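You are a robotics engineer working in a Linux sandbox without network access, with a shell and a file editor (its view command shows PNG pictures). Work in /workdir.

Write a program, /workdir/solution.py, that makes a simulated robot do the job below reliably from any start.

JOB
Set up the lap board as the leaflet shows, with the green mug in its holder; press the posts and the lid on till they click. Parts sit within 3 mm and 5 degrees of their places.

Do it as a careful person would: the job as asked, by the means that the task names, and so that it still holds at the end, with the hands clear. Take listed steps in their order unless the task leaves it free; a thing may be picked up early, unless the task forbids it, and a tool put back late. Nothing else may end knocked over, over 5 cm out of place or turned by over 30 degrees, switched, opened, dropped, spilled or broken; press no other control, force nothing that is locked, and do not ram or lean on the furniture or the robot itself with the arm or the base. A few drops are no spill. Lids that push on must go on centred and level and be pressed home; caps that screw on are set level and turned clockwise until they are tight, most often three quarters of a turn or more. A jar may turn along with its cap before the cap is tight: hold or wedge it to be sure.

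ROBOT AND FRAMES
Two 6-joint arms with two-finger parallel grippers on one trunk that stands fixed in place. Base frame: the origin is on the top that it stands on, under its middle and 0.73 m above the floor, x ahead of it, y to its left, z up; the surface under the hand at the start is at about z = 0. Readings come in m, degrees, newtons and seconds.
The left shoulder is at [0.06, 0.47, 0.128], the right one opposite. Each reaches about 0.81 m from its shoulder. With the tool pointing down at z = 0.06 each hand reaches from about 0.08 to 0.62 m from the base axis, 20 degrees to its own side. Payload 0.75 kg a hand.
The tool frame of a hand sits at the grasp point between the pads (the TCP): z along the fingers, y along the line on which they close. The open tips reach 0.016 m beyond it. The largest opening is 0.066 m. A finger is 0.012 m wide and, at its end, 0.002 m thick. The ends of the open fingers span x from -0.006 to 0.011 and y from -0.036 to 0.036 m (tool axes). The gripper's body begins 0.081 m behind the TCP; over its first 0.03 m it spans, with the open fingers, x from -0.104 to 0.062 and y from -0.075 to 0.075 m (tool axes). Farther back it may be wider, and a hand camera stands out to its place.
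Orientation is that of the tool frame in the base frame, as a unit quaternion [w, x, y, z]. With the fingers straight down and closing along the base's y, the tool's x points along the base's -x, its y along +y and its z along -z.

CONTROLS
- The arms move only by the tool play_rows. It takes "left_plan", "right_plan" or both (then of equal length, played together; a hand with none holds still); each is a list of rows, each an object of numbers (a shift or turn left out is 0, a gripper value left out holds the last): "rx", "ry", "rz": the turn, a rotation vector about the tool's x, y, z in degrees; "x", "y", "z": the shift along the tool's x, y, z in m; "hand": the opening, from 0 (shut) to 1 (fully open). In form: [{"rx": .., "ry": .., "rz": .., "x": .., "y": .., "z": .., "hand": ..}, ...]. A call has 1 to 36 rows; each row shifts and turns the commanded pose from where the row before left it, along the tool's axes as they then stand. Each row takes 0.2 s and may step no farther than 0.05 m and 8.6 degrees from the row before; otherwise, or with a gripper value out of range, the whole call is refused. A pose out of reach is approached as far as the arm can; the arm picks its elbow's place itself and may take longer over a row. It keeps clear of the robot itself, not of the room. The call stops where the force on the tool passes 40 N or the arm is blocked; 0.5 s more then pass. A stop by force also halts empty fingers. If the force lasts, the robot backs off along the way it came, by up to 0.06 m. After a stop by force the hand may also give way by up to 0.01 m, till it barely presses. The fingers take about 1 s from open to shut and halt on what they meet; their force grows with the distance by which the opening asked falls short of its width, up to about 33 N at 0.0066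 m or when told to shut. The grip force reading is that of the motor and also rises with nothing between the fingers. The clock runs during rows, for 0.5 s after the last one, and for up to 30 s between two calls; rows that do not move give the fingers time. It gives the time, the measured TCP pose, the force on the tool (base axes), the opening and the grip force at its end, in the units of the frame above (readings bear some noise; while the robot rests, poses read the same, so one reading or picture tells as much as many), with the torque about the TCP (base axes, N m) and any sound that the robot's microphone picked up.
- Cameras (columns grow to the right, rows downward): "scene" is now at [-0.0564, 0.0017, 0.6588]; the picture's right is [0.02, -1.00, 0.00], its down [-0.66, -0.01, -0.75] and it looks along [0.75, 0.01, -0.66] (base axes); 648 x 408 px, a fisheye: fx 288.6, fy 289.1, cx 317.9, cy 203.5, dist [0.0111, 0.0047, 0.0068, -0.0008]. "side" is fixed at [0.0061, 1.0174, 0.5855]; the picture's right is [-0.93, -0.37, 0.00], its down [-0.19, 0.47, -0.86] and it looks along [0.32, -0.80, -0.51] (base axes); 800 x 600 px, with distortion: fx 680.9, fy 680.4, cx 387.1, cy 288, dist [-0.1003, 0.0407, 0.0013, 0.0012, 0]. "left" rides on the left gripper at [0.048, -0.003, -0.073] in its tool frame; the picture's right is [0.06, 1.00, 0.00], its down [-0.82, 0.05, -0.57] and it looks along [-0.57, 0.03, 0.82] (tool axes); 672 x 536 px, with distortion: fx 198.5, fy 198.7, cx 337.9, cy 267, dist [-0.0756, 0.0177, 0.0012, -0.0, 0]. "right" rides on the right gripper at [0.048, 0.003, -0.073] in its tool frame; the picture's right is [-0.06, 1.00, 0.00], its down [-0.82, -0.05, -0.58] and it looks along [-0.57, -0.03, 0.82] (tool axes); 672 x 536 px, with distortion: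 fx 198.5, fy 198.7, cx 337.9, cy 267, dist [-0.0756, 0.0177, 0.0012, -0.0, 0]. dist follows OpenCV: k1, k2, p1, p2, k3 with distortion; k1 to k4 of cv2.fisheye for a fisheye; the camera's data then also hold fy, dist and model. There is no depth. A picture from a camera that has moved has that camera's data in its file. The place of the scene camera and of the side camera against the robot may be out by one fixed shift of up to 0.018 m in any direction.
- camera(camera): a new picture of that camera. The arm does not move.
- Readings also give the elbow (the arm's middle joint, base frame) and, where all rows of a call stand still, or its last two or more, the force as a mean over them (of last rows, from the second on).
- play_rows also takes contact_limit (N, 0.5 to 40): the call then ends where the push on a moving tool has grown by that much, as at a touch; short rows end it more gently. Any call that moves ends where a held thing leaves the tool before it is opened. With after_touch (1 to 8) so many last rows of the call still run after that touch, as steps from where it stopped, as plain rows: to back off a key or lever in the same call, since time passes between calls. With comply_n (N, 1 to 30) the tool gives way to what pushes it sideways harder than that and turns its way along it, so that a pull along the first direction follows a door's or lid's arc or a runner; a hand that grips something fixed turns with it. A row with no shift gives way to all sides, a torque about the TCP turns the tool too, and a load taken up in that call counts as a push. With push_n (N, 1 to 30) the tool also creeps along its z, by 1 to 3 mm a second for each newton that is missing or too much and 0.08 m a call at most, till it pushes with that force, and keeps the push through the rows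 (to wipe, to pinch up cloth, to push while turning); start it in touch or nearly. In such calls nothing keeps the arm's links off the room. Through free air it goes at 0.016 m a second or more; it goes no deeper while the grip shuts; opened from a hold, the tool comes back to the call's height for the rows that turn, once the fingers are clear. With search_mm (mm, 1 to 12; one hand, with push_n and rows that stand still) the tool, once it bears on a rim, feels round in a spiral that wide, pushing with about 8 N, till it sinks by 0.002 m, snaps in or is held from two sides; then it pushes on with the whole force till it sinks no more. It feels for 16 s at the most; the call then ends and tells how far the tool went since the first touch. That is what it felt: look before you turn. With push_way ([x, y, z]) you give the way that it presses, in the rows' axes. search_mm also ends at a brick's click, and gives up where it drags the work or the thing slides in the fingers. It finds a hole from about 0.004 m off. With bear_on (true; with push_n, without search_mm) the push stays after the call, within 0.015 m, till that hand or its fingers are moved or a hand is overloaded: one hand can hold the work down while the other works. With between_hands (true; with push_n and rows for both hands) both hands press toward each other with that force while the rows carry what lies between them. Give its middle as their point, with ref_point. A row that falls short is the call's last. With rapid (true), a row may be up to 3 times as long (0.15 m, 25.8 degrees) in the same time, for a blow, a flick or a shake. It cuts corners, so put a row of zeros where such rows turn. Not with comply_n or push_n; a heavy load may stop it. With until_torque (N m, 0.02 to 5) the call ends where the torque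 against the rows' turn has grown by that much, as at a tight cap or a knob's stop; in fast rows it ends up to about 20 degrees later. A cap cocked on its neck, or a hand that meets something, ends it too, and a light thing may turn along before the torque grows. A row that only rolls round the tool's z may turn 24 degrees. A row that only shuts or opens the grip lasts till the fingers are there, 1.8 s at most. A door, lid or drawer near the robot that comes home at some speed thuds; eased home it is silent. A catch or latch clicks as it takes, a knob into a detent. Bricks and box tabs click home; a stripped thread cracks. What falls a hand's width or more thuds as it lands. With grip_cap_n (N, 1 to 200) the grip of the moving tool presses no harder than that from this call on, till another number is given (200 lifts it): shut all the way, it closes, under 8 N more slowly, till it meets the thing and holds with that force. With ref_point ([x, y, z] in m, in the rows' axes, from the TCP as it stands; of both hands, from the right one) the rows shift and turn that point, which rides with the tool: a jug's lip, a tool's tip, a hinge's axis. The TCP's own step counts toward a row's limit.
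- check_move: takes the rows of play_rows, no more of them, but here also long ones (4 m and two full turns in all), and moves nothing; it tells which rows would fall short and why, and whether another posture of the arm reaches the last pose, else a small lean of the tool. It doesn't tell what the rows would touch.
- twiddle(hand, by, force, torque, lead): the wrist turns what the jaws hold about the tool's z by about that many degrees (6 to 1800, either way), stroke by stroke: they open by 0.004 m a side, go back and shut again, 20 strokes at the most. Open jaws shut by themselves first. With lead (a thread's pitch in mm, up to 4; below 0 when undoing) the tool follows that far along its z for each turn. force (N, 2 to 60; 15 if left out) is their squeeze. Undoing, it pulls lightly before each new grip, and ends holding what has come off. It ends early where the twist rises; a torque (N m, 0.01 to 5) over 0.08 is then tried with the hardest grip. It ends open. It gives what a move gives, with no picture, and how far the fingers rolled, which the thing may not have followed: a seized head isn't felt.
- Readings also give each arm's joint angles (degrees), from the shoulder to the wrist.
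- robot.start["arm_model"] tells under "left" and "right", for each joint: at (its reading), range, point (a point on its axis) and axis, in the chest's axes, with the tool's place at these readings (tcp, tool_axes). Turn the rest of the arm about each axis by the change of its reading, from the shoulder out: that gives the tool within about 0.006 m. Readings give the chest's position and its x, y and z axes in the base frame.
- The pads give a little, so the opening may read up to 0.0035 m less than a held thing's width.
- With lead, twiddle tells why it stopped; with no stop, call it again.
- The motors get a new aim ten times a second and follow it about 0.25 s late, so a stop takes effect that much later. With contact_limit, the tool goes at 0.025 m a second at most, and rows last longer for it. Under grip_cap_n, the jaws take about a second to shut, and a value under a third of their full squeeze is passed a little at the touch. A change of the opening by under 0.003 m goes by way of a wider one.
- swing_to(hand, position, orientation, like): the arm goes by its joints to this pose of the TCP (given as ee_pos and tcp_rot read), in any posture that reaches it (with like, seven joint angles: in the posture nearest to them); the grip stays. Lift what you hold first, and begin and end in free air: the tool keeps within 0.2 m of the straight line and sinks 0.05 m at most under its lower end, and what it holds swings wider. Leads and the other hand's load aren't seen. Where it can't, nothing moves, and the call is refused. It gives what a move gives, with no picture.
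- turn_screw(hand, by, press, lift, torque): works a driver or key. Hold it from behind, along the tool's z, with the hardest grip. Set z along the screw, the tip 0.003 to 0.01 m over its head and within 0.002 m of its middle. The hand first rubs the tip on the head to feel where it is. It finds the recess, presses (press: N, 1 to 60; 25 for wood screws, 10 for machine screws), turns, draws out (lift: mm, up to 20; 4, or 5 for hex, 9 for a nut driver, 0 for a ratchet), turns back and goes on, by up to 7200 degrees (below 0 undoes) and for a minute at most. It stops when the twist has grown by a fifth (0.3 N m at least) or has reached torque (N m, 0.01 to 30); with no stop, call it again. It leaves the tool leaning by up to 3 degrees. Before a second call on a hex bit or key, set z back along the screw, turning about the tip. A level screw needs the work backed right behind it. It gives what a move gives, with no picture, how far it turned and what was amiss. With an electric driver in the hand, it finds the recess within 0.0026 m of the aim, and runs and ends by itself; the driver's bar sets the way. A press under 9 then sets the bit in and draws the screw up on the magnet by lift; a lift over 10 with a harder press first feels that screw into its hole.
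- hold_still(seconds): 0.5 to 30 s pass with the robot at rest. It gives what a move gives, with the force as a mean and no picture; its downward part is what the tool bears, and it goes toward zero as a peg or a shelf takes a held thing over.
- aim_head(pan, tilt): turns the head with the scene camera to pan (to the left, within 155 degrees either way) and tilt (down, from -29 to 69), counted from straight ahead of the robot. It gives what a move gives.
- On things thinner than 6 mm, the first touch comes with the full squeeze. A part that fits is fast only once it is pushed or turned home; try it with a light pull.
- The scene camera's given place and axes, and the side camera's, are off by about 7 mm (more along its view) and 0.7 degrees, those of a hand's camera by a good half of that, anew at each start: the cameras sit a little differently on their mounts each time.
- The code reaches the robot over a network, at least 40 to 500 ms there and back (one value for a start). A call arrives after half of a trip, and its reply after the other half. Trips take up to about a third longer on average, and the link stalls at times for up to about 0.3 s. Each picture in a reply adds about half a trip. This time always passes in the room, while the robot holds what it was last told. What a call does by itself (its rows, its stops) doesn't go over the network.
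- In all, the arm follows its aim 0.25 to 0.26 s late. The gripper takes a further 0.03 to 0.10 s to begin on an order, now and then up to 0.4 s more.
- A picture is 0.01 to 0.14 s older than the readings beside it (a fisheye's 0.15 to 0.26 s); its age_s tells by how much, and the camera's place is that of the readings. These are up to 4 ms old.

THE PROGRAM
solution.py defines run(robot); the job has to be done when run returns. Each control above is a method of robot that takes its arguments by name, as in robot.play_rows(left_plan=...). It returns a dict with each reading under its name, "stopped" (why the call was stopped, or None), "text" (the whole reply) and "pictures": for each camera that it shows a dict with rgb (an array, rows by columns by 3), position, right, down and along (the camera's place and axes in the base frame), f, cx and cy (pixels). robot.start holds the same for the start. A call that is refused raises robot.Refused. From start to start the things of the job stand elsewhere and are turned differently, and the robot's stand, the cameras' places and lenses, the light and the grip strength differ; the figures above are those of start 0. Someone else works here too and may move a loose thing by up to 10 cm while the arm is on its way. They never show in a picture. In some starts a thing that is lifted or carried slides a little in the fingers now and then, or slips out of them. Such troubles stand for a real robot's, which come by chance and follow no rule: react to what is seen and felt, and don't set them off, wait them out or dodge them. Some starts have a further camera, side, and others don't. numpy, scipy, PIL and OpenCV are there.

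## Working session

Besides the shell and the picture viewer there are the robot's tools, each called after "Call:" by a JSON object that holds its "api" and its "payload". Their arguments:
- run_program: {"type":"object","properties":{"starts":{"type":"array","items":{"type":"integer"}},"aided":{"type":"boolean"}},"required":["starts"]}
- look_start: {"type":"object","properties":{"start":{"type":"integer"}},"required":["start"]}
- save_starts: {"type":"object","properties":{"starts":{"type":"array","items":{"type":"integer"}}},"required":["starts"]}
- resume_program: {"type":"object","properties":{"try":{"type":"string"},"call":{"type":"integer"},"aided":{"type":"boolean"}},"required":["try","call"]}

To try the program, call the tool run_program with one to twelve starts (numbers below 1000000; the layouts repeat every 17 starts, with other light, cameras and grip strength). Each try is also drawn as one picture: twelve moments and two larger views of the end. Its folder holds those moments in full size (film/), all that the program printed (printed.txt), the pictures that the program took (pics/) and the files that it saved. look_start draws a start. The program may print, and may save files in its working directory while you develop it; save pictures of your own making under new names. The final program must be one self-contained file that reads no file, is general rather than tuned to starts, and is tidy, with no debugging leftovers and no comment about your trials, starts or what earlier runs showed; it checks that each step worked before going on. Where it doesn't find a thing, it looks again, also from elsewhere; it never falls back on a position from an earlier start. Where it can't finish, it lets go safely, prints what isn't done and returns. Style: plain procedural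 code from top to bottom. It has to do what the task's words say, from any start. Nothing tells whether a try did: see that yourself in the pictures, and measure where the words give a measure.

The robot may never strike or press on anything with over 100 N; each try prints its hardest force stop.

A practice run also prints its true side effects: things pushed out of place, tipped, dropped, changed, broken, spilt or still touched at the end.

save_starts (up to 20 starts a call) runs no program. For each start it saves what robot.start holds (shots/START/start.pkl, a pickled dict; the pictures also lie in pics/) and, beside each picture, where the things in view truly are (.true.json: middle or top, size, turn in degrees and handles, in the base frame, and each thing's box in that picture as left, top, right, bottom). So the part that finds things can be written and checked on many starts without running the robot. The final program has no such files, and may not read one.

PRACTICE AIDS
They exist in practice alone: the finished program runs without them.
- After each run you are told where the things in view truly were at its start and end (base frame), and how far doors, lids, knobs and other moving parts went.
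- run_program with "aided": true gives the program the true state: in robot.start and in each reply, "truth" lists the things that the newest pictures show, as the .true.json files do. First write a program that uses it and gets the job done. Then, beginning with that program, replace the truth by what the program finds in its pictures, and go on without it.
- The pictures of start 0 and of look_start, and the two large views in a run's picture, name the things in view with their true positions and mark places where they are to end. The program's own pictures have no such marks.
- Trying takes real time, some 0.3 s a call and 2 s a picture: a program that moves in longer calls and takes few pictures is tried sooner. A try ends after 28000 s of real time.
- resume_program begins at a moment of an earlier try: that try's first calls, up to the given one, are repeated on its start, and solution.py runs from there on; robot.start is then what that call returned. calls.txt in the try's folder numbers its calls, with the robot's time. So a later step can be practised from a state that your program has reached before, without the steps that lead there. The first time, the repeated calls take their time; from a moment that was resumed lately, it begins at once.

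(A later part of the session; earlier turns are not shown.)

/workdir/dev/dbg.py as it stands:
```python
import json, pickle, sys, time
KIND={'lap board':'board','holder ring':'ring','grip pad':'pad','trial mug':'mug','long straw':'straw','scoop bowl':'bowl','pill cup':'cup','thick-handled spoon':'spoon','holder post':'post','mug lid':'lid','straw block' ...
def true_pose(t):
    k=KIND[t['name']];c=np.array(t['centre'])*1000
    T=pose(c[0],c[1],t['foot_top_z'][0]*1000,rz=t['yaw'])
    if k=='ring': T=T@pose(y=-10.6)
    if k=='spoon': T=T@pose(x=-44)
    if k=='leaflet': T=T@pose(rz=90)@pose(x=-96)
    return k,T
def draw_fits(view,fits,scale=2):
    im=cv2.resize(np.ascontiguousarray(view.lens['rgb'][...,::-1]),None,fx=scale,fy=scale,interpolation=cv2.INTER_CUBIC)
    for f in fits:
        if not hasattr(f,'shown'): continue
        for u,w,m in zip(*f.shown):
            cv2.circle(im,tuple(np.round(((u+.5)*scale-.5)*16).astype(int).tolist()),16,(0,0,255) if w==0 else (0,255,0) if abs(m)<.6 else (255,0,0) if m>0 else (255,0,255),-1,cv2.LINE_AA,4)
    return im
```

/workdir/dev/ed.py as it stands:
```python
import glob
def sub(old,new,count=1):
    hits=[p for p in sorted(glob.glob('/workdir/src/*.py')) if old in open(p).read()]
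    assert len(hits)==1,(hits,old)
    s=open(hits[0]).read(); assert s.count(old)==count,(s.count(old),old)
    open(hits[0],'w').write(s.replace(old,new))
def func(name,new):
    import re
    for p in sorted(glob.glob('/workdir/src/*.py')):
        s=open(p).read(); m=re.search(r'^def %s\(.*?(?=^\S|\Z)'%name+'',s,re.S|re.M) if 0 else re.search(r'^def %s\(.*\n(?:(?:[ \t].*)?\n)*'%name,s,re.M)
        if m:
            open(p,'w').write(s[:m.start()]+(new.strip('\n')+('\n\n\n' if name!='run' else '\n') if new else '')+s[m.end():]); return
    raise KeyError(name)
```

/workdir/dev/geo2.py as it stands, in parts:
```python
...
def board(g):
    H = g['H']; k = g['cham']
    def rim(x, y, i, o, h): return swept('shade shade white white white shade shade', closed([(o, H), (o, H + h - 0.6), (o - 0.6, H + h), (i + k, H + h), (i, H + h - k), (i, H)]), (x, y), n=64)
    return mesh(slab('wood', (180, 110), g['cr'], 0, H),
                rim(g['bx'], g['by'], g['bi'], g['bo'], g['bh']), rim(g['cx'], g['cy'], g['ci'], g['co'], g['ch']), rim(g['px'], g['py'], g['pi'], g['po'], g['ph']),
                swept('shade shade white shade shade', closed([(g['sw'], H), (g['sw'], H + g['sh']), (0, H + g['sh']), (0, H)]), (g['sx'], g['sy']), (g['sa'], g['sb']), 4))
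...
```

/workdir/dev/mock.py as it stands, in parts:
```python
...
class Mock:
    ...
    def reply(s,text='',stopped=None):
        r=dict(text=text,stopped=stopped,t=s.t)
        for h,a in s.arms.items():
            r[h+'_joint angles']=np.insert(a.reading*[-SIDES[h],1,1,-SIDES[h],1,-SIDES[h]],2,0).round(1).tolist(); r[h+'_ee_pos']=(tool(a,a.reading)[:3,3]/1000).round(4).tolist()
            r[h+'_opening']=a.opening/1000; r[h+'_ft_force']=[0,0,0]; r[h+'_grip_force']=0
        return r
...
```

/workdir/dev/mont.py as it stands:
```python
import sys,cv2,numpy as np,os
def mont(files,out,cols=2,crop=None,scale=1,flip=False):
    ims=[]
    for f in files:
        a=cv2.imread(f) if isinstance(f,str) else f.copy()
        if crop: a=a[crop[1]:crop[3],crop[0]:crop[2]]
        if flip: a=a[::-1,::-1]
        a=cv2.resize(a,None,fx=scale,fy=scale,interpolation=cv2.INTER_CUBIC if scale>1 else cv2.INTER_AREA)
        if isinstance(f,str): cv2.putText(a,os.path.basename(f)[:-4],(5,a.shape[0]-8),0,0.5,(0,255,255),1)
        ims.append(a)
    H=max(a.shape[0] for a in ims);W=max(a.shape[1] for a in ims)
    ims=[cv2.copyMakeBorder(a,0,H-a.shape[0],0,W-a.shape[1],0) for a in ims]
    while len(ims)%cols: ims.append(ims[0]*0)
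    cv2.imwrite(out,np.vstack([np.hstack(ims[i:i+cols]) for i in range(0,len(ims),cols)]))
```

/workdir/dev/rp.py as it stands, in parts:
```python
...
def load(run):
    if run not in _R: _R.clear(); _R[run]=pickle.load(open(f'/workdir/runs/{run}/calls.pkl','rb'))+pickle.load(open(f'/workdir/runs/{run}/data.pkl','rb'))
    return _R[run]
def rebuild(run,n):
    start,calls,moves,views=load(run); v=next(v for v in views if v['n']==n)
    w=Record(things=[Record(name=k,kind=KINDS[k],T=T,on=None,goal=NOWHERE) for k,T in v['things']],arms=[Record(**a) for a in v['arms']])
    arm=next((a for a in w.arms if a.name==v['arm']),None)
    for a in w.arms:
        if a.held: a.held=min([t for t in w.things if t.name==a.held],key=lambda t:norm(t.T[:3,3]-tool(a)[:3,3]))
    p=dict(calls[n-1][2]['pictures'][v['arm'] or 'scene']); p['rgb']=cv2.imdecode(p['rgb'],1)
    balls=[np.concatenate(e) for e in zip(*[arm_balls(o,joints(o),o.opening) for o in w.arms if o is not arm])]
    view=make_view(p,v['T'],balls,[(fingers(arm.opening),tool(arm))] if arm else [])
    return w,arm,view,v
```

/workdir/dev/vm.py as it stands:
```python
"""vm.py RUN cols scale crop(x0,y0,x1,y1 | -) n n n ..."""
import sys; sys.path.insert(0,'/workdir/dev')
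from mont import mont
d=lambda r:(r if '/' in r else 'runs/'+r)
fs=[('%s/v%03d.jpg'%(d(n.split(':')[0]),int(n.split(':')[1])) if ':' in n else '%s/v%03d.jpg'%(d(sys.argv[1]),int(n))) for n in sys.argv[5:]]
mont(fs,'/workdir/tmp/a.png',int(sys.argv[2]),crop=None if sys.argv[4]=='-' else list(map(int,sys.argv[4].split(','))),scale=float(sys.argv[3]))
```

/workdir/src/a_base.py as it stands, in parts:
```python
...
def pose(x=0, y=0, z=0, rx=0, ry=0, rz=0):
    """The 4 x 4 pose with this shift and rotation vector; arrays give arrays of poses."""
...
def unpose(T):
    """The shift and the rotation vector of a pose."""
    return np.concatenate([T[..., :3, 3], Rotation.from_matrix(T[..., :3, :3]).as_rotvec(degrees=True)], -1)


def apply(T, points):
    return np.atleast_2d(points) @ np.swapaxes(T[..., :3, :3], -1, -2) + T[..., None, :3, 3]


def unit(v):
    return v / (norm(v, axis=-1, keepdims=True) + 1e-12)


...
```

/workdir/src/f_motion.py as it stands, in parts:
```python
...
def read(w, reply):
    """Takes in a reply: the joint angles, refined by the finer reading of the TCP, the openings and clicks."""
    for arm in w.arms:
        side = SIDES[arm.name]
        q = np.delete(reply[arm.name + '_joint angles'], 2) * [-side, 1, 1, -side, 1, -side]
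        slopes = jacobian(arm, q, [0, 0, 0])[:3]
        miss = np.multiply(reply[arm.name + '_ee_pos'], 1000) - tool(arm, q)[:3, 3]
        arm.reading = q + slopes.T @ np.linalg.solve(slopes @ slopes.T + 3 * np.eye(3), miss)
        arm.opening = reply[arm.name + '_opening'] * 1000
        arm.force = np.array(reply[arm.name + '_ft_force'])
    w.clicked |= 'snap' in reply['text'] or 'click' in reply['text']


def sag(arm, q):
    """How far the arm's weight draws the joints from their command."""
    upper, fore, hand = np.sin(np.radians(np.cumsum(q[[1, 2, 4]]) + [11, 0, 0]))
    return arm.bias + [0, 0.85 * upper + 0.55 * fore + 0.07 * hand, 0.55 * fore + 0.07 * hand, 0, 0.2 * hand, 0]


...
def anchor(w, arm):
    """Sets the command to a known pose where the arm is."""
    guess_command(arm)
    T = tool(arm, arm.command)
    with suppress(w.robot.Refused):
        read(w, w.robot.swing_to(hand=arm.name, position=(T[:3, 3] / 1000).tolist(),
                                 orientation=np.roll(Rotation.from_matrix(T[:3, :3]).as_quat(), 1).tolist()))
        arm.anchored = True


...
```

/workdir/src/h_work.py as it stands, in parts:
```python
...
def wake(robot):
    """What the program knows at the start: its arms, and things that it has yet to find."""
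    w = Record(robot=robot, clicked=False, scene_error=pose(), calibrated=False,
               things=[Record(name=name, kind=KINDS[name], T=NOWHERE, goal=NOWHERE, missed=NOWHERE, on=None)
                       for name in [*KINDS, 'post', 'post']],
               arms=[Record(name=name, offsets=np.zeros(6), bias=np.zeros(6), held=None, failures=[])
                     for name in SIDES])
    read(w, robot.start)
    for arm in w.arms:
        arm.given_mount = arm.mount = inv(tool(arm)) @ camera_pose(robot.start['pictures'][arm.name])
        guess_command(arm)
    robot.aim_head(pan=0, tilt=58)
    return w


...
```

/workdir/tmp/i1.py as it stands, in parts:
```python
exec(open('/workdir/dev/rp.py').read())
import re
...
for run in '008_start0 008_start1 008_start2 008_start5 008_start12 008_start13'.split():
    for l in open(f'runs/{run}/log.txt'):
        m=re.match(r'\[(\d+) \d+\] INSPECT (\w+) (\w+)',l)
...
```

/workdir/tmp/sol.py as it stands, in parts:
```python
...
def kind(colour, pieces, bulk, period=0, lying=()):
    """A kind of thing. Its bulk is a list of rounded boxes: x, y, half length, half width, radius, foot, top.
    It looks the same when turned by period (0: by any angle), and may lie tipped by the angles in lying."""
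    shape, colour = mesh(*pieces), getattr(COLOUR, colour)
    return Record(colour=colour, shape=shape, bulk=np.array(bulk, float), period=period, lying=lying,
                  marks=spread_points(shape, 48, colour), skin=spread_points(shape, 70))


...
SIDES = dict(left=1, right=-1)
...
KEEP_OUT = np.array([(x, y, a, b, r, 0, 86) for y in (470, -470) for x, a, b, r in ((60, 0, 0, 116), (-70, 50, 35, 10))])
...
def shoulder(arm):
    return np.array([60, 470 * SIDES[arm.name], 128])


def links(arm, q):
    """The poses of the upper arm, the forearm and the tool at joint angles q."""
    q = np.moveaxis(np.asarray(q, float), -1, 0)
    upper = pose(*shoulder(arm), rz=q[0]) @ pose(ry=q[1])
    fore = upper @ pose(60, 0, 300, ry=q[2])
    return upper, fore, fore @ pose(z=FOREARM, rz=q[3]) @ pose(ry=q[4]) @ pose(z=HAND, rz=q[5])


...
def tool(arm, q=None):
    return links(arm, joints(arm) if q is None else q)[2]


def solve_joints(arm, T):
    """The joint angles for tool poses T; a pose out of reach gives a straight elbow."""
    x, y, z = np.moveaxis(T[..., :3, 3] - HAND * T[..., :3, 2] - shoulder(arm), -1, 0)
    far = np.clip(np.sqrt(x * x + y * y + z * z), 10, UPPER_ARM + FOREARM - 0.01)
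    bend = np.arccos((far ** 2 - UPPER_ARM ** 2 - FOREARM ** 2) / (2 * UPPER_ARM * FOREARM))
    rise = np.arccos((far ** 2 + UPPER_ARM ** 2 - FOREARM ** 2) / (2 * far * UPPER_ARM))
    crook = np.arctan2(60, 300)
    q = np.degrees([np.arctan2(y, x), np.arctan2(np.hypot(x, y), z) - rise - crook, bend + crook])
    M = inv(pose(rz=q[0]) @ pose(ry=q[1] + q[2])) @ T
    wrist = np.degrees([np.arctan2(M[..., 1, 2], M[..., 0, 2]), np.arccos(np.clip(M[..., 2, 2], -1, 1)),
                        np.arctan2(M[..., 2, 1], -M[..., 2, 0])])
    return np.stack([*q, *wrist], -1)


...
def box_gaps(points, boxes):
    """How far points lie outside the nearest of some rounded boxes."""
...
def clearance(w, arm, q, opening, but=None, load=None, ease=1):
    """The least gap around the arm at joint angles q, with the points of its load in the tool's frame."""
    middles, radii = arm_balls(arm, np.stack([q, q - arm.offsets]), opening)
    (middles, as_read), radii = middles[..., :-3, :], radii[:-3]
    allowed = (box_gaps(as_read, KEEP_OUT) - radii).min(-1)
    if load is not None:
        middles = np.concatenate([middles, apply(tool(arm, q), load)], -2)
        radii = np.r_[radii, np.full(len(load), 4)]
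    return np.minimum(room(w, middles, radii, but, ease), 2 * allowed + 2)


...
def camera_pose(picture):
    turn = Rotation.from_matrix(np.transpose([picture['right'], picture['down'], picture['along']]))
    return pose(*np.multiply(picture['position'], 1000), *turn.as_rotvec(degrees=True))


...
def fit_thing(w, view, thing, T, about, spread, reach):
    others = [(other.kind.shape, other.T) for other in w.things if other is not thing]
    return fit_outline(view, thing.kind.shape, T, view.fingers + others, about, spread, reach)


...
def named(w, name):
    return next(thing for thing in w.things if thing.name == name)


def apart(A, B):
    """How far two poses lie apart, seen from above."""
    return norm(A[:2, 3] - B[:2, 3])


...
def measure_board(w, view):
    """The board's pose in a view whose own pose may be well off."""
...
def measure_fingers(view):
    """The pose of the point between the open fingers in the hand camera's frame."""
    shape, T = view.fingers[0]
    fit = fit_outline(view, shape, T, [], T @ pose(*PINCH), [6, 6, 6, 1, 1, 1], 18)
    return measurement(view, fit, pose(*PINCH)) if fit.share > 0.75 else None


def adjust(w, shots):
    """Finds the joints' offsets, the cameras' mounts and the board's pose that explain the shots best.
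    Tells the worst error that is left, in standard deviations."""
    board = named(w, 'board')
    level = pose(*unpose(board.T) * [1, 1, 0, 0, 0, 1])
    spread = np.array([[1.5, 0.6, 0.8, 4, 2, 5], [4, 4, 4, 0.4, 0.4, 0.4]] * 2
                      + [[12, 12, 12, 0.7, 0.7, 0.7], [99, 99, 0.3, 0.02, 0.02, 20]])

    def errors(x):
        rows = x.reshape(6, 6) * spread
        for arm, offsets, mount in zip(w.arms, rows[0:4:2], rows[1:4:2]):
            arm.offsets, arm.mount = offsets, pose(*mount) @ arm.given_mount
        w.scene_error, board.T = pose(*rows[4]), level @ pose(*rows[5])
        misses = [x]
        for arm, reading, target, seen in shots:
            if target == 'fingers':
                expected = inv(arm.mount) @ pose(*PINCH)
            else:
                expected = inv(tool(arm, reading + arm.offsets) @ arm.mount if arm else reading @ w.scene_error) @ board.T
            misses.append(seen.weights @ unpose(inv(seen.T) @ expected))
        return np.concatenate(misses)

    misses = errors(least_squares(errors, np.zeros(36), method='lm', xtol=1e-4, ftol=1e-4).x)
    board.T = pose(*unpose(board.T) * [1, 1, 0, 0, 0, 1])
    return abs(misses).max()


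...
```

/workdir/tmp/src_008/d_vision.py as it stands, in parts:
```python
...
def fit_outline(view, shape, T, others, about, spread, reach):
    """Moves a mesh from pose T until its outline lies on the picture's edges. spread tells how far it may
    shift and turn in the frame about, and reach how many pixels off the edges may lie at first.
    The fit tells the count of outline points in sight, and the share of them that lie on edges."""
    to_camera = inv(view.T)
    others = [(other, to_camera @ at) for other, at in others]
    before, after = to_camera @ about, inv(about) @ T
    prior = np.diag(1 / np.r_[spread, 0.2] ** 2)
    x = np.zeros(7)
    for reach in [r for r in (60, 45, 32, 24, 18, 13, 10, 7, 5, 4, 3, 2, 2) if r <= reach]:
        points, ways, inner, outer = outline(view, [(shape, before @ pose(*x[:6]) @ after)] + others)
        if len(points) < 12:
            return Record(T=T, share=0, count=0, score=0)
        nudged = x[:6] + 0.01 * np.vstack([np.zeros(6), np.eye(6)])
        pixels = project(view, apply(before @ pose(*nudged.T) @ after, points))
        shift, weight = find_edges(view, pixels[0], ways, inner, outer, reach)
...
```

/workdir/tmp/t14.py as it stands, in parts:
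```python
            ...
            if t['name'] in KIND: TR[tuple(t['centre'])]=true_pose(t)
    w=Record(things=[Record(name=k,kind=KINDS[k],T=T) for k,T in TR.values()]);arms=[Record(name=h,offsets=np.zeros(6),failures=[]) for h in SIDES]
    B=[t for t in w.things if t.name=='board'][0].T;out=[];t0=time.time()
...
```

```bash
cd /workdir && export OMP_NUM_THREADS=1 OPENBLAS_NUM_THREADS=1 && cat > tmp/k1.py <<'E'
# true calibration from all well-fitted things, and height estimates at the picks
exec(open('/workdir/dev/rp.py').read())
import re
src=open('src/d_vision.py').read().replace('np.r_[spread, 0.2]','np.r_[spread, EB]'); exec(src)
out=[]
for run in sys.argv[2:]:
    start,calls,moves,views=load(run); picks={}; cur=None
    for l in open(f'runs/{run}/log.txt'):
        m=re.match(r'\[(\d+) \d+\] +(PICK|LOOK|fingers|SURVEY) ?(\S*) ?(\S*)',l)
        if not m: continue
        if m[2]=='PICK': cur=m[4]
        elif m[2]=='SURVEY' or m[2]=='fingers' and m[3]=='(0,)': cur=None
        elif m[2]=='LOOK' and cur: picks[int(m[1])]=cur
    obs=[];est=[]
    for v in views:
        if not v['arm']: continue
        if v['n']>52 and v['n'] not in picks and v['n']%3: continue
        w,arm,view,v=rebuild(run,v['n']); TT=[true_pose(t) for t in v['truth'] if t['name'] in KIND and t['tilt']<1]
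        for t in w.things:
            if t is arm.held or t.name!='board' and picks.get(v['n'])!=t.name or t.T[2,3]<-100: continue
            c=apply(t.T,t.kind.marks).mean(0); p=apply(inv(view.T),c)[0]
            tr=[T for k,T in TT if k==t.name and apart(T,t.T)<25]
            if unit(p)[2]<.7 or norm(p)>(400 if t.name=='board' else 290) or not tr or t.on or t.name=='post' and apart(t.T,tool(arm))>40: continue
            T=t.T.copy(); T[2,3]=5*(t.name=='straw'); EB=.2
            f=fit_thing(w,view,t,T,pose(*c),[10,10,3,.5,.5,5],18)
            if f.share<.7: continue
            if t.name in('board','ring','mug','post'):
                g=fit_thing(w,view,t,f.T,pose(*c),[30,30,30,5,5,5],4)
                if g.share>.8 and g.count>50:
                    cov=6*inv(g.firmness)[:6,:6]+np.diag([.7,.7,.4,.15,.15,9])**2+(t.name=='ring')*np.diag([99,99,0,0,0,0])
                    obs.append((arm.name,arm.reading,inv(view.T)@g.T,t.kind.marks.mean(0),apply(tr[0],t.kind.marks.mean(0)*[t.name=='board',t.name=='board',1])[0],t.name,inv(np.linalg.cholesky(cov[:5,:5]))))
            if t.name!='board':
                T=f.T.copy()@pose(); x,y=f.T[:2,3]; T=pose(x,y,5*(t.name=='straw'),rz=unpose(f.T)[5]); zs=[]
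                for EB,sz in((.2,2.5),(.2,1),(.5,2.5),(1,2.5)): zs.append(apply(fit_thing(w,view,t,T,pose(*c),[5,5,sz,.3,.3,5],10).T@inv(T),c)[0,2]-c[2])
                est.append((arm.name,arm.reading,t.name,apply(inv(view.T),c)[0],c[2],zs,tool(arm)[2,3]))
    for name in SIDES:
        arm=Record(**[a for a in views[-1]['arms'] if a['name']==name][0]); O=[o for o in obs if o[0]==name]
        def err(x):
            r=[x/[3,2,2,5,3,5]]
            for _,q,T,m,goal,k,W in O:
                G=tool(arm,q+x)@arm.mount@T; m=m*[k=='board',k=='board',1]
                r.append(W@np.r_[apply(G,m)[0]-goal,np.degrees([-G[1,2],G[0,2]])])
            return np.concatenate(r)
        s=least_squares(err,arm.offsets,loss='soft_l1'); print(run,name,len(O),'rms %.1f'%np.sqrt(np.mean(s.fun**2)),'true',s.x,'est-true',arm.offsets-s.x,flush=True)
        for a,q,k,p,cz,zs,tz in est:
            if a==name: out.append((run,a,k,norm(p),cz-apply(tool(arm,q+s.x)@arm.mount,p)[0,2],zs))
pickle.dump(out,open(sys.argv[1],'wb'))
E
(python tmp/k1.py tmp/k1a.pkl 010_start18 010_start19 010_start3 010_start22 & python tmp/k1.py tmp/k1b.pkl 010_start6 010_start7 010_start8 010_start10; wait) | tr -s ' ' | cut -c5-140
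cat > tmp/k2.py <<'E'
import pickle,numpy as np
o=pickle.load(open('tmp/k1a.pkl','rb'))+pickle.load(open('tmp/k1b.pkl','rb'))
for n in 'pad post ring mug lid straw cup bowl spoon'.split():
    R=[r for r in o if r[2]==n]; e=np.array([r[4] for r in R]); z=np.array([r[5] for r in R])
    if len(R): print(n.ljust(6),len(R),'calib %4.1f ±%.1f max %.1f'%(e.mean(),e.std(),abs(e).max()),*['| %4.1f ±%.1f max %.1f'%(d.mean(),d.std(),abs(d).max()) for d in (z.T-e)])
E
python tmp/k2.py
```

```text
start6 left 16 rms 2.1 true [-0.21 -0.88 1.48 -1.48 -3.75 2.83] est-true [ 1.29 0.82 -1.13 -0.02 0.07 -0.22]
start6 right 15 rms 2.7 true [-0.45 -1.64 1.52 4.35 -2.87 1.31] est-true [-1.18 1.59 -2.1 0.1 0.37 -0.21]
start18 left 21 rms 2.0 true [ 1.11 -1. 0.61 -3.69 -0.4 -0.67] est-true [-0.3 0.3 -0.67 0.13 0.24 -0.64]
start18 right 12 rms 1.2 true [-0.43 0.57 -0.61 -0.43 1.73 1.08] est-true [-0.2 -0.63 0.76 0.08 -0.15 -0.48]
start7 left 16 rms 1.4 true [-0.73 -0.43 0.59 0.3 -2.27 1.13] est-true [-0.12 0.27 -0.43 0.13 0.04 -0.19]
start7 right 17 rms 1.4 true [-1.32 0.11 -0.28 1.43 1.9 -2.25] est-true [-0.21 -0.25 0.39 0.05 -0.11 -0.44]
start19 left 20 rms 1.6 true [ 0.43 -0.16 1.01 -0.12 -0.33 -1.01] est-true [ 0.28 -0.11 0.14 -0.06 -0.1 0.95]
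start19 right 11 rms 0.7 true [-0.1 -0.24 -0.28 1.47 -0.06 1.52] est-true [-0.16 0.25 -0.31 -0.08 0.07 0.06]
start8 left 13 rms 1.8 true [-0.47 0.87 -1.16 2.51 2.16 -0.54] est-true [ 0.24 -0.6 1.12 -0.25 -0.16 0.8 ]
start8 right 13 rms 1.1 true [ 1.11 -0.04 -0.21 -2.46 -0.64 3.82] est-true [ 0.46 0.39 -0.45 -0.01 0.09 0.3 ]
start3 left 23 rms 0.6 true [-0.07 0.04 -0.21 0.62 0.53 0.87] est-true [ 0.14 -0.13 0.22 0.04 -0.09 0.04]
start3 right 13 rms 0.8 true [ 0.92 -0.34 0.21 -1.57 -1.01 -4.28] est-true [ 0.02 0.26 -0.35 -0. 0.05 0.05]
start10 left 19 rms 1.1 true [ 0.99 -0.6 0.35 -2.93 -0.22 1.2 ] est-true [ 0.43 -0.03 -0.08 0.07 0.05 0.16]
start10 right 13 rms 1.1 true [-0.29 -0.76 0.51 2.39 -1.53 -1.34] est-true [-0.35 0.37 -0.48 -0.08 0.1 -0.15]
start22 left 23 rms 0.7 true [-0.68 0.15 -0.14 2.14 0.02 5.97] est-true [ 0.36 -0.27 0.36 0.02 -0.11 0.13]
start22 right 6 rms 0.9 true [-1.7 -1.42 1.56 4.58 -0.75 -3.98] est-true [-0. 0.7 -0.72 0.08 0.12 -0.29]
pad    16 calib  0.2 ±0.7 max 2.2 | -0.6 ±1.1 max 2.0 | -0.5 ±0.9 max 1.8 | -0.4 ±0.9 max 1.9 | -0.1 ±0.8 max 1.8
post   48 calib  0.1 ±1.2 max 3.8 |  0.3 ±1.4 max 5.1 |  0.1 ±1.3 max 4.8 |  0.2 ±1.4 max 4.8 |  0.1 ±1.4 max 4.7
ring   20 calib  0.3 ±1.0 max 2.3 |  1.1 ±1.7 max 3.5 |  1.1 ±1.6 max 3.4 |  1.2 ±1.7 max 3.5 |  1.2 ±1.7 max 3.5
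mug    16 calib  0.2 ±0.6 max 1.2 |  0.8 ±0.8 max 2.1 |  0.7 ±0.7 max 2.0 |  0.6 ±0.9 max 2.2 |  0.3 ±1.1 max 2.5
lid    15 calib  0.2 ±0.9 max 2.2 |  1.3 ±0.9 max 3.0 |  1.1 ±0.9 max 2.6 |  1.2 ±1.0 max 2.8 |  0.9 ±1.0 max 2.4
straw  14 calib  0.7 ±3.1 max 8.0 |  0.3 ±3.1 max 7.5 | -0.2 ±3.0 max 7.8 | -0.2 ±3.1 max 7.8 | -0.4 ±3.1 max 7.9
cup    17 calib -0.1 ±0.7 max 1.4 |  1.0 ±1.4 max 4.1 |  0.8 ±1.1 max 3.8 |  1.0 ±1.1 max 3.4 |  0.9 ±1.0 max 3.4
bowl   16 calib  0.0 ±0.5 max 1.1 | -0.3 ±1.1 max 2.6 | -0.3 ±1.0 max 2.3 | -0.3 ±1.1 max 2.7 | -0.3 ±1.1 max 3.0
spoon  17 calib -0.4 ±0.9 max 2.1 |  1.5 ±1.4 max 3.9 |  1.2 ±1.2 max 3.6 |  1.5 ±1.3 max 4.1 |  1.6 ±1.1 max 4.5
```

```bash
cd /workdir && export OMP_NUM_THREADS=1 OPENBLAS_NUM_THREADS=1 && python - <<'E'
s=open('tmp/k1.py').read()
a=s.index("    for name in SIDES:"); s=s[:a]+"    out.append((run,obs,est,views[-1]['arms']))\npickle.dump(out,open(sys.argv[1],'wb'))\n"
s=s.replace("and v['n']%3: continue","and v['n']%2: continue")
open('tmp/k1.py','w').write(s)
E
(python tmp/k1.py tmp/k1a.pkl 010_start18 010_start19 010_start3 010_start22 & python tmp/k1.py tmp/k1b.pkl 010_start6 010_start7 010_start8 010_start10; wait)
cat > tmp/k3.py <<'E'
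exec(open('/workdir/dev/rp.py').read())
D=pickle.load(open('tmp/k1a.pkl','rb'))+pickle.load(open('tmp/k1b.pkl','rb')); Z=Record(bias=np.zeros(6))
G=dict(off=[3,2,2,5,3,5],base=[5,5,5,.5,.5],grav=[2,2,2],gain=[2]*6,mount=[3,3,3,.5,.5,.5],length=[4,4])
def cam(arm,q,p):
    q=np.atleast_2d(q); s=np.array([sag(Z,x) for x in q]); q=q+p['off']+p['gain']*(q-[0,10,100,0,70,0])/57+s*[0,p['grav'][0],p['grav'][1],0,3*p['grav'][2],0]
    u,f,T=links(arm,q); T=T.copy(); T[:,:3,3]+=u[:,:3,2]*p['length'][0]+f[:,:3,2]*p['length'][1]
    S=pose(*shoulder(arm)); return S@pose(*p['base'])@inv(S)@T@pose(*p['mount'])@arm.mount
def fit(arm,O,use):
    q=np.array([o[1] for o in O]);T=np.array([o[2] for o in O]);m=np.array([np.r_[o[3]*[o[5]=='board',o[5]=='board',1],1] for o in O]);goal=np.array([o[4] for o in O]);W=np.array([o[6] for o in O])
    def un(x):
        p={k:np.zeros(len(v)) for k,v in G.items()};i=0
        for k in use: p[k]=x[i:i+len(G[k])]*G[k];i+=len(G[k])
        return p
    def err(x):
        C=cam(arm,q,un(x))@T; e=np.c_[(C@m[...,None])[:,:3,0]-goal,np.degrees(-C[:,1,2]),np.degrees(C[:,0,2])]
        return np.r_[x,(W@e[...,None]).ravel()]
    n=sum(len(G[k]) for k in use); s=least_squares(err,np.zeros(n),loss='soft_l1'); return np.sqrt(np.mean(np.minimum(s.fun[n:]**2,16))),un(s.x)
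if __name__=='__main__':
  U=[['off']]+[['off',k] for k in list(G)[1:]]+[list(G)]; print(*[u[-1] for u in U[:-1]],'all'); out=[]
  for run,obs,est,arms in D:
    for a in arms:
        arm=Record(**a); O=[o for o in obs if o[0]==arm.name]; R=[fit(arm,O,u) for u in U]; p=R[-1][1]
        print(run[9:].ljust(2),arm.name[0],len(O),*['%.1f'%r[0] for r in R],'base',R[1][1]['base'].round(1),'grav',p['grav'].round(1))
        out+=[(run,n,k,norm(c),cz-apply(cam(arm,q,p)[0],c)[0,2],zs) for n,q,k,c,cz,zs,tz in est if n==arm.name]
  for n in 'pad post ring mug lid straw cup bowl spoon'.split():
    R=[r for r in out if r[2]==n]; e=np.array([r[4] for r in R]); z=np.array([r[5] for r in R])
    print(n.ljust(6),len(R),'calib %4.1f ±%.1f max %.1f'%(e.mean(),e.std(),abs(e).max()),*['| %4.1f ±%.1f'%(d.mean(),d.std()) for d in (z.T-e)])
E
python tmp/k3.py; python dev/vm.py 010_start22 3 0.36 - 217 323 $(grep -A400 "TROUBLE place the straw" runs/010_start22/log.txt | grep -B8 "SEAT" | grep LOOK | tail -1 | awk '{print substr($NF,2)+0}')
```

```text
off base grav gain mount length all
18 l 19 1.6 0.4 1.6 1.6 1.6 1.5 0.4 base [-2.   3.6 -1.2 -0.3  0.7] grav [-0.7  0.   0.2]
18 r 15 1.2 0.4 1.1 0.9 1.0 1.1 0.4 base [ 5.  -0.3  1.4  0.2 -0.5] grav [ 0.1 -0.3 -0.3]
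19 l 20 1.5 0.5 1.5 1.5 1.5 1.5 0.4 base [ 3.4  2.4  1.3 -0.1 -0.8] grav [ 0.3 -0.1 -0.3]
19 r 19 0.7 0.4 0.6 0.6 0.6 0.7 0.4 base [-3.2 -1.1 -0.6  0.1  0.2] grav [-0.  -0.1 -0.1]
3  l 25 0.6 0.4 0.5 0.5 0.5 0.5 0.4 base [ 1.3 -0.7  0.2 -0.1  0.1] grav [-0.3  0.1  0.4]
3  r 20 0.7 0.6 0.7 0.7 0.7 0.7 0.5 base [-3.   0.9  1.9  0.1  0.2] grav [-0.5  0.4  0. ]
22 l 25 0.7 0.5 0.6 0.5 0.6 0.6 0.4 base [ 0.6 -1.4  1.6 -0.1  0. ] grav [-0.   0.5  0.2]
22 r 9 1.0 0.5 0.8 0.6 0.8 0.7 0.4 base [-1.2 -4.9  2.1  0.2 -0.5] grav [ 0.  -0.4 -0.1]
6  l 14 1.9 0.6 1.7 1.1 1.8 1.7 0.4 base [-11.5   0.3  -0.5   0.   -0.2] grav [-0.1 -0.6 -0.3]
6  r 16 2.2 0.7 1.5 1.2 2.0 1.7 0.5 base [-11.9  -4.1   0.7   0.4  -0.2] grav [ 0.1 -0.6  0.6]
7  l 19 1.3 0.4 1.2 1.2 1.2 1.3 0.3 base [-7.6 -1.4  0.6 -0.1  0. ] grav [ 0.2 -0.1  0.7]
7  r 21 1.2 0.6 1.1 1.1 1.1 1.1 0.4 base [ 6.5 -0.8  1.7  0.  -0.3] grav [ 0.3 -0.   0.1]
8  l 14 1.7 0.4 1.4 1.0 1.4 1.4 0.3 base [ 6.6 -2.1  0.   0.1 -0.4] grav [0.  0.1 0.4]
8  r 20 0.9 0.4 0.9 0.7 0.7 0.8 0.3 base [-3.   2.1  1.2  0.2  0.2] grav [ 0.2 -0.  -0.2]
10 l 21 1.0 0.4 0.9 0.8 1.0 1.0 0.3 base [-0.9  2.4 -0.1 -0.4  0.1] grav [ 0.1 -0.  -0.1]
10 r 18 1.2 0.6 0.9 0.8 1.1 0.9 0.4 base [-5.6 -0.6  0.1  0.1  0. ] grav [-0.2  0.2 -0.3]
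pad    16 calib  0.0 ±1.5 max 2.8 | -0.5 ±0.8 | -0.4 ±0.8 | -0.3 ±0.9 |  0.0 ±1.2
post   48 calib -0.2 ±1.2 max 2.8 |  0.6 ±0.6 |  0.4 ±0.8 |  0.5 ±0.7 |  0.4 ±0.8
ring   20 calib  1.2 ±2.2 max 4.1 |  0.1 ±0.2 |  0.1 ±0.2 |  0.2 ±0.2 |  0.2 ±0.2
mug    16 calib  0.6 ±0.9 max 2.1 |  0.4 ±0.8 |  0.4 ±0.8 |  0.2 ±1.0 | -0.0 ±1.2
lid    15 calib  0.3 ±1.0 max 1.8 |  1.3 ±0.8 |  1.1 ±0.8 |  1.1 ±0.9 |  0.8 ±1.0
straw  14 calib  0.0 ±1.5 max 2.8 |  0.9 ±0.9 |  0.4 ±1.1 |  0.4 ±1.0 |  0.3 ±1.1
cup    17 calib  0.7 ±2.1 max 4.5 |  0.2 ±0.7 |  0.0 ±0.9 |  0.2 ±1.0 |  0.1 ±1.4
bowl   16 calib  0.3 ±1.2 max 2.8 | -0.6 ±0.3 | -0.5 ±0.3 | -0.6 ±0.3 | -0.5 ±0.4
spoon  17 calib  0.1 ±1.4 max 3.6 |  0.9 ±0.6 |  0.7 ±0.7 |  1.0 ±0.7 |  1.1 ±0.7
```

View /workdir/tmp/a.png

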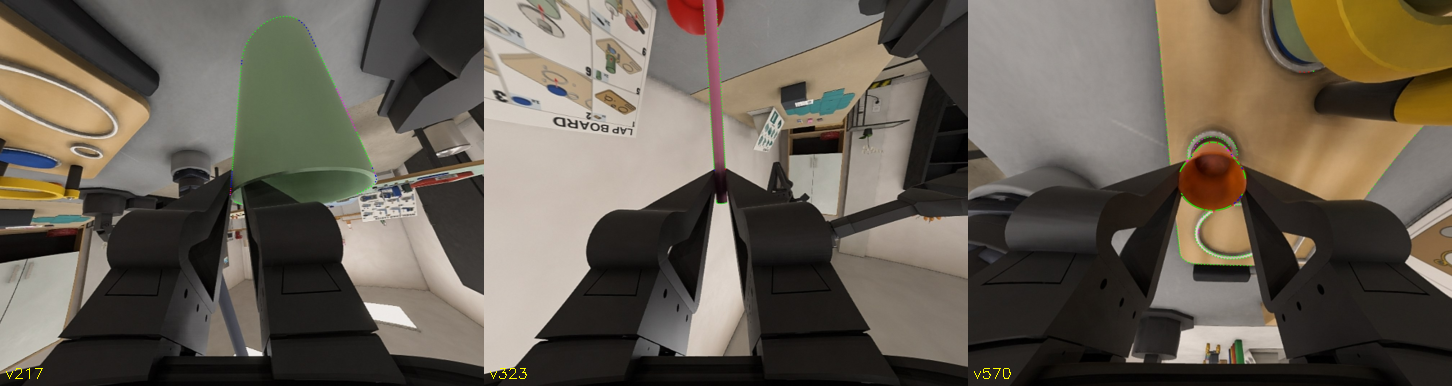

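```bash
cd /workdir && export OMP_NUM_THREADS=1 OPENBLAS_NUM_THREADS=1 && cp -r src tmp/src_010 && python - <<'E'
import sys; sys.path.insert(0,'dev')
from ed import *
sub("    upper = pose(*shoulder(arm), rz=q[0]) @ pose(ry=q[1])","    upper = arm.stand @ pose(*shoulder(arm), rz=q[0]) @ pose(ry=q[1])")
sub('''a straight elbow."""
''','''a straight elbow."""
    T = inv(arm.stand) @ T
''')
sub("miss = np.multiply(reply[arm.name + '_ee_pos'], 1000) - tool(arm, q)[:3, 3]","miss = apply(arm.stand, np.multiply(reply[arm.name + '_ee_pos'], 1000))[0] - tool(arm, q)[:3, 3]")
sub("    T = tool(arm, arm.command)\n","    T = inv(arm.stand) @ tool(arm, arm.command)\n")
sub("box_gaps(as_read, KEEP_OUT)","box_gaps(apply(inv(arm.stand), as_read), KEEP_OUT)")
sub("Record(name=name, offsets=np.zeros(6), bias","Record(name=name, stand=pose(), offsets=np.zeros(6), bias")
sub('''    """Finds the joints' offsets, the cameras' mounts and the board's pose that explain the shots best.
    Tells the worst''','''    """Finds the joints' offsets, the arms' stands, the cameras' mounts and the board's pose that explain the
    shots best. Tells the worst''')
sub("[4, 4, 4, 0.4, 0.4, 0.4]] * 2","[4, 4, 4, 0.4, 0.4, 0.4], [6, 4, 2, 0.4, 0.4, 0]] * 2")
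sub('''        rows = x.reshape(6, 6) * spread
        for arm, offsets, mount in zip(w.arms, rows[0:4:2], rows[1:4:2]):
            arm.offsets, arm.mount = offsets, pose(*mount) @ arm.given_mount
        w.scene_error, board.T = pose(*rows[4]), level @ pose(*rows[5])
''','''        rows = x.reshape(8, 6) * spread
        for arm, (offsets, mount, stand) in zip(w.arms, (rows[:3], rows[3:6])):
            arm.offsets, arm.mount = offsets, pose(*mount) @ arm.given_mount
            arm.stand = pose(*shoulder(arm)) @ pose(*stand) @ pose(*-shoulder(arm))
        w.scene_error, board.T = pose(*rows[6]), level @ pose(*rows[7])
''')
sub("np.zeros(36), method","np.zeros(48), method")
E
sed -i "s/arms=\[Record(\*\*a) for a in v\['arms'\]\]/arms=[Record(**{'stand':pose(),'failures':[],**a}) for a in v['arms']]/; s/on=None,goal=NOWHERE/on=None,goal=NOWHERE,missed=NOWHERE/" dev/rp.py; sed -i 's/failures=\[\])/failures=[],stand=pose())/' tmp/t14.py
cat > tmp/k4.py <<'E'
__name__='x'; exec(open('tmp/k3.py').read()); import os
out=[];tl=[]
for run,obs,est,arms in D:
    fn=f'tmp/shots_{run}.pkl'
    if not os.path.exists(fn):
        start,calls,moves,views=load(run); shots=[]; hand=0
        for v in views[1:]:
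            if hand==12: break
            w,arm,view,v=rebuild(run,v['n']); hand+=bool(arm)
            shots+=[(arm.name,arm.reading,'board',measure_board(w,view)),(arm.name,arm.reading,'fingers',measure_fingers(view))] if arm else [(None,camera_pose(view.lens),'board',measure_board(w,view))]
        pickle.dump((shots,named(w,'board').T),open(fn,'wb'))
    shots,B=pickle.load(open(fn,'rb'))
    w=Record(arms=[Record(**a,stand=pose()) for a in arms],things=[Record(name='board',T=B)]); by={a.name:a for a in w.arms}
    worst=adjust(w,[(by.get(s[0]),*s[1:]) for s in shots if s[3]]); s=''
    for a,new in zip(arms,w.arms):
        arm=Record(**a,stand=pose()); O=[o for o in obs if o[0]==arm.name]; p=fit(arm,O,list(G))[1]
        q=np.array([e[1] for e in est if e[0]==arm.name]+[o[1] for o in O[6:]]); C=cam(arm,q,p); P=pose(z=110)
        for m in (arm,new):
            E=tool(m,q+m.offsets)@m.mount; dz=(E@P-C@P)[:,2,3]; tilt=norm(unpose(E@inv(C))[:,3:5],axis=1); dxy=(E@P-C@P)[:,:2,3]
            s+=' %s z %.1f t %.1f xy %.1f'%('|' if m is arm else '->',abs(dz).max(),tilt.max(),norm(dxy,axis=1).max())
    print(run[9:].ljust(2),'worst %.1f'%worst,s)
E
python tmp/k4.py
```

```text
18 worst 2.6  | z 4.7 t 0.8 xy 6.2 -> z 1.8 t 0.3 xy 3.6 | z 1.3 t 0.6 xy 7.4 -> z 0.8 t 0.3 xy 4.0
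19 worst 2.0  | z 3.5 t 0.9 xy 6.7 -> z 1.7 t 0.2 xy 1.9 | z 1.9 t 0.3 xy 4.7 -> z 1.0 t 0.2 xy 3.1
3  worst 1.5  | z 1.2 t 0.3 xy 2.6 -> z 2.2 t 0.3 xy 2.2 | z 1.5 t 0.3 xy 2.9 -> z 3.2 t 0.3 xy 3.3
22 worst 1.4  | z 1.1 t 0.2 xy 4.2 -> z 1.8 t 0.3 xy 4.2 | z 3.0 t 0.9 xy 4.4 -> z 1.3 t 0.5 xy 4.3
6  worst 1.9  | z 0.8 t 0.3 xy 15.4 -> z 1.9 t 0.3 xy 12.7 | z 2.3 t 0.5 xy 15.1 -> z 2.0 t 0.3 xy 15.8
7  worst 1.4  | z 0.8 t 0.3 xy 9.0 -> z 2.7 t 0.4 xy 4.1 | z 1.4 t 0.6 xy 7.8 -> z 2.3 t 0.3 xy 1.8
8  worst 1.5  | z 2.2 t 0.6 xy 8.9 -> z 1.5 t 0.2 xy 4.8 | z 2.1 t 0.3 xy 5.6 -> z 2.1 t 0.2 xy 3.4
10 worst 1.4  | z 3.7 t 0.4 xy 4.1 -> z 1.7 t 0.2 xy 2.8 | z 0.8 t 0.3 xy 5.8 -> z 0.6 t 0.2 xy 5.8
```

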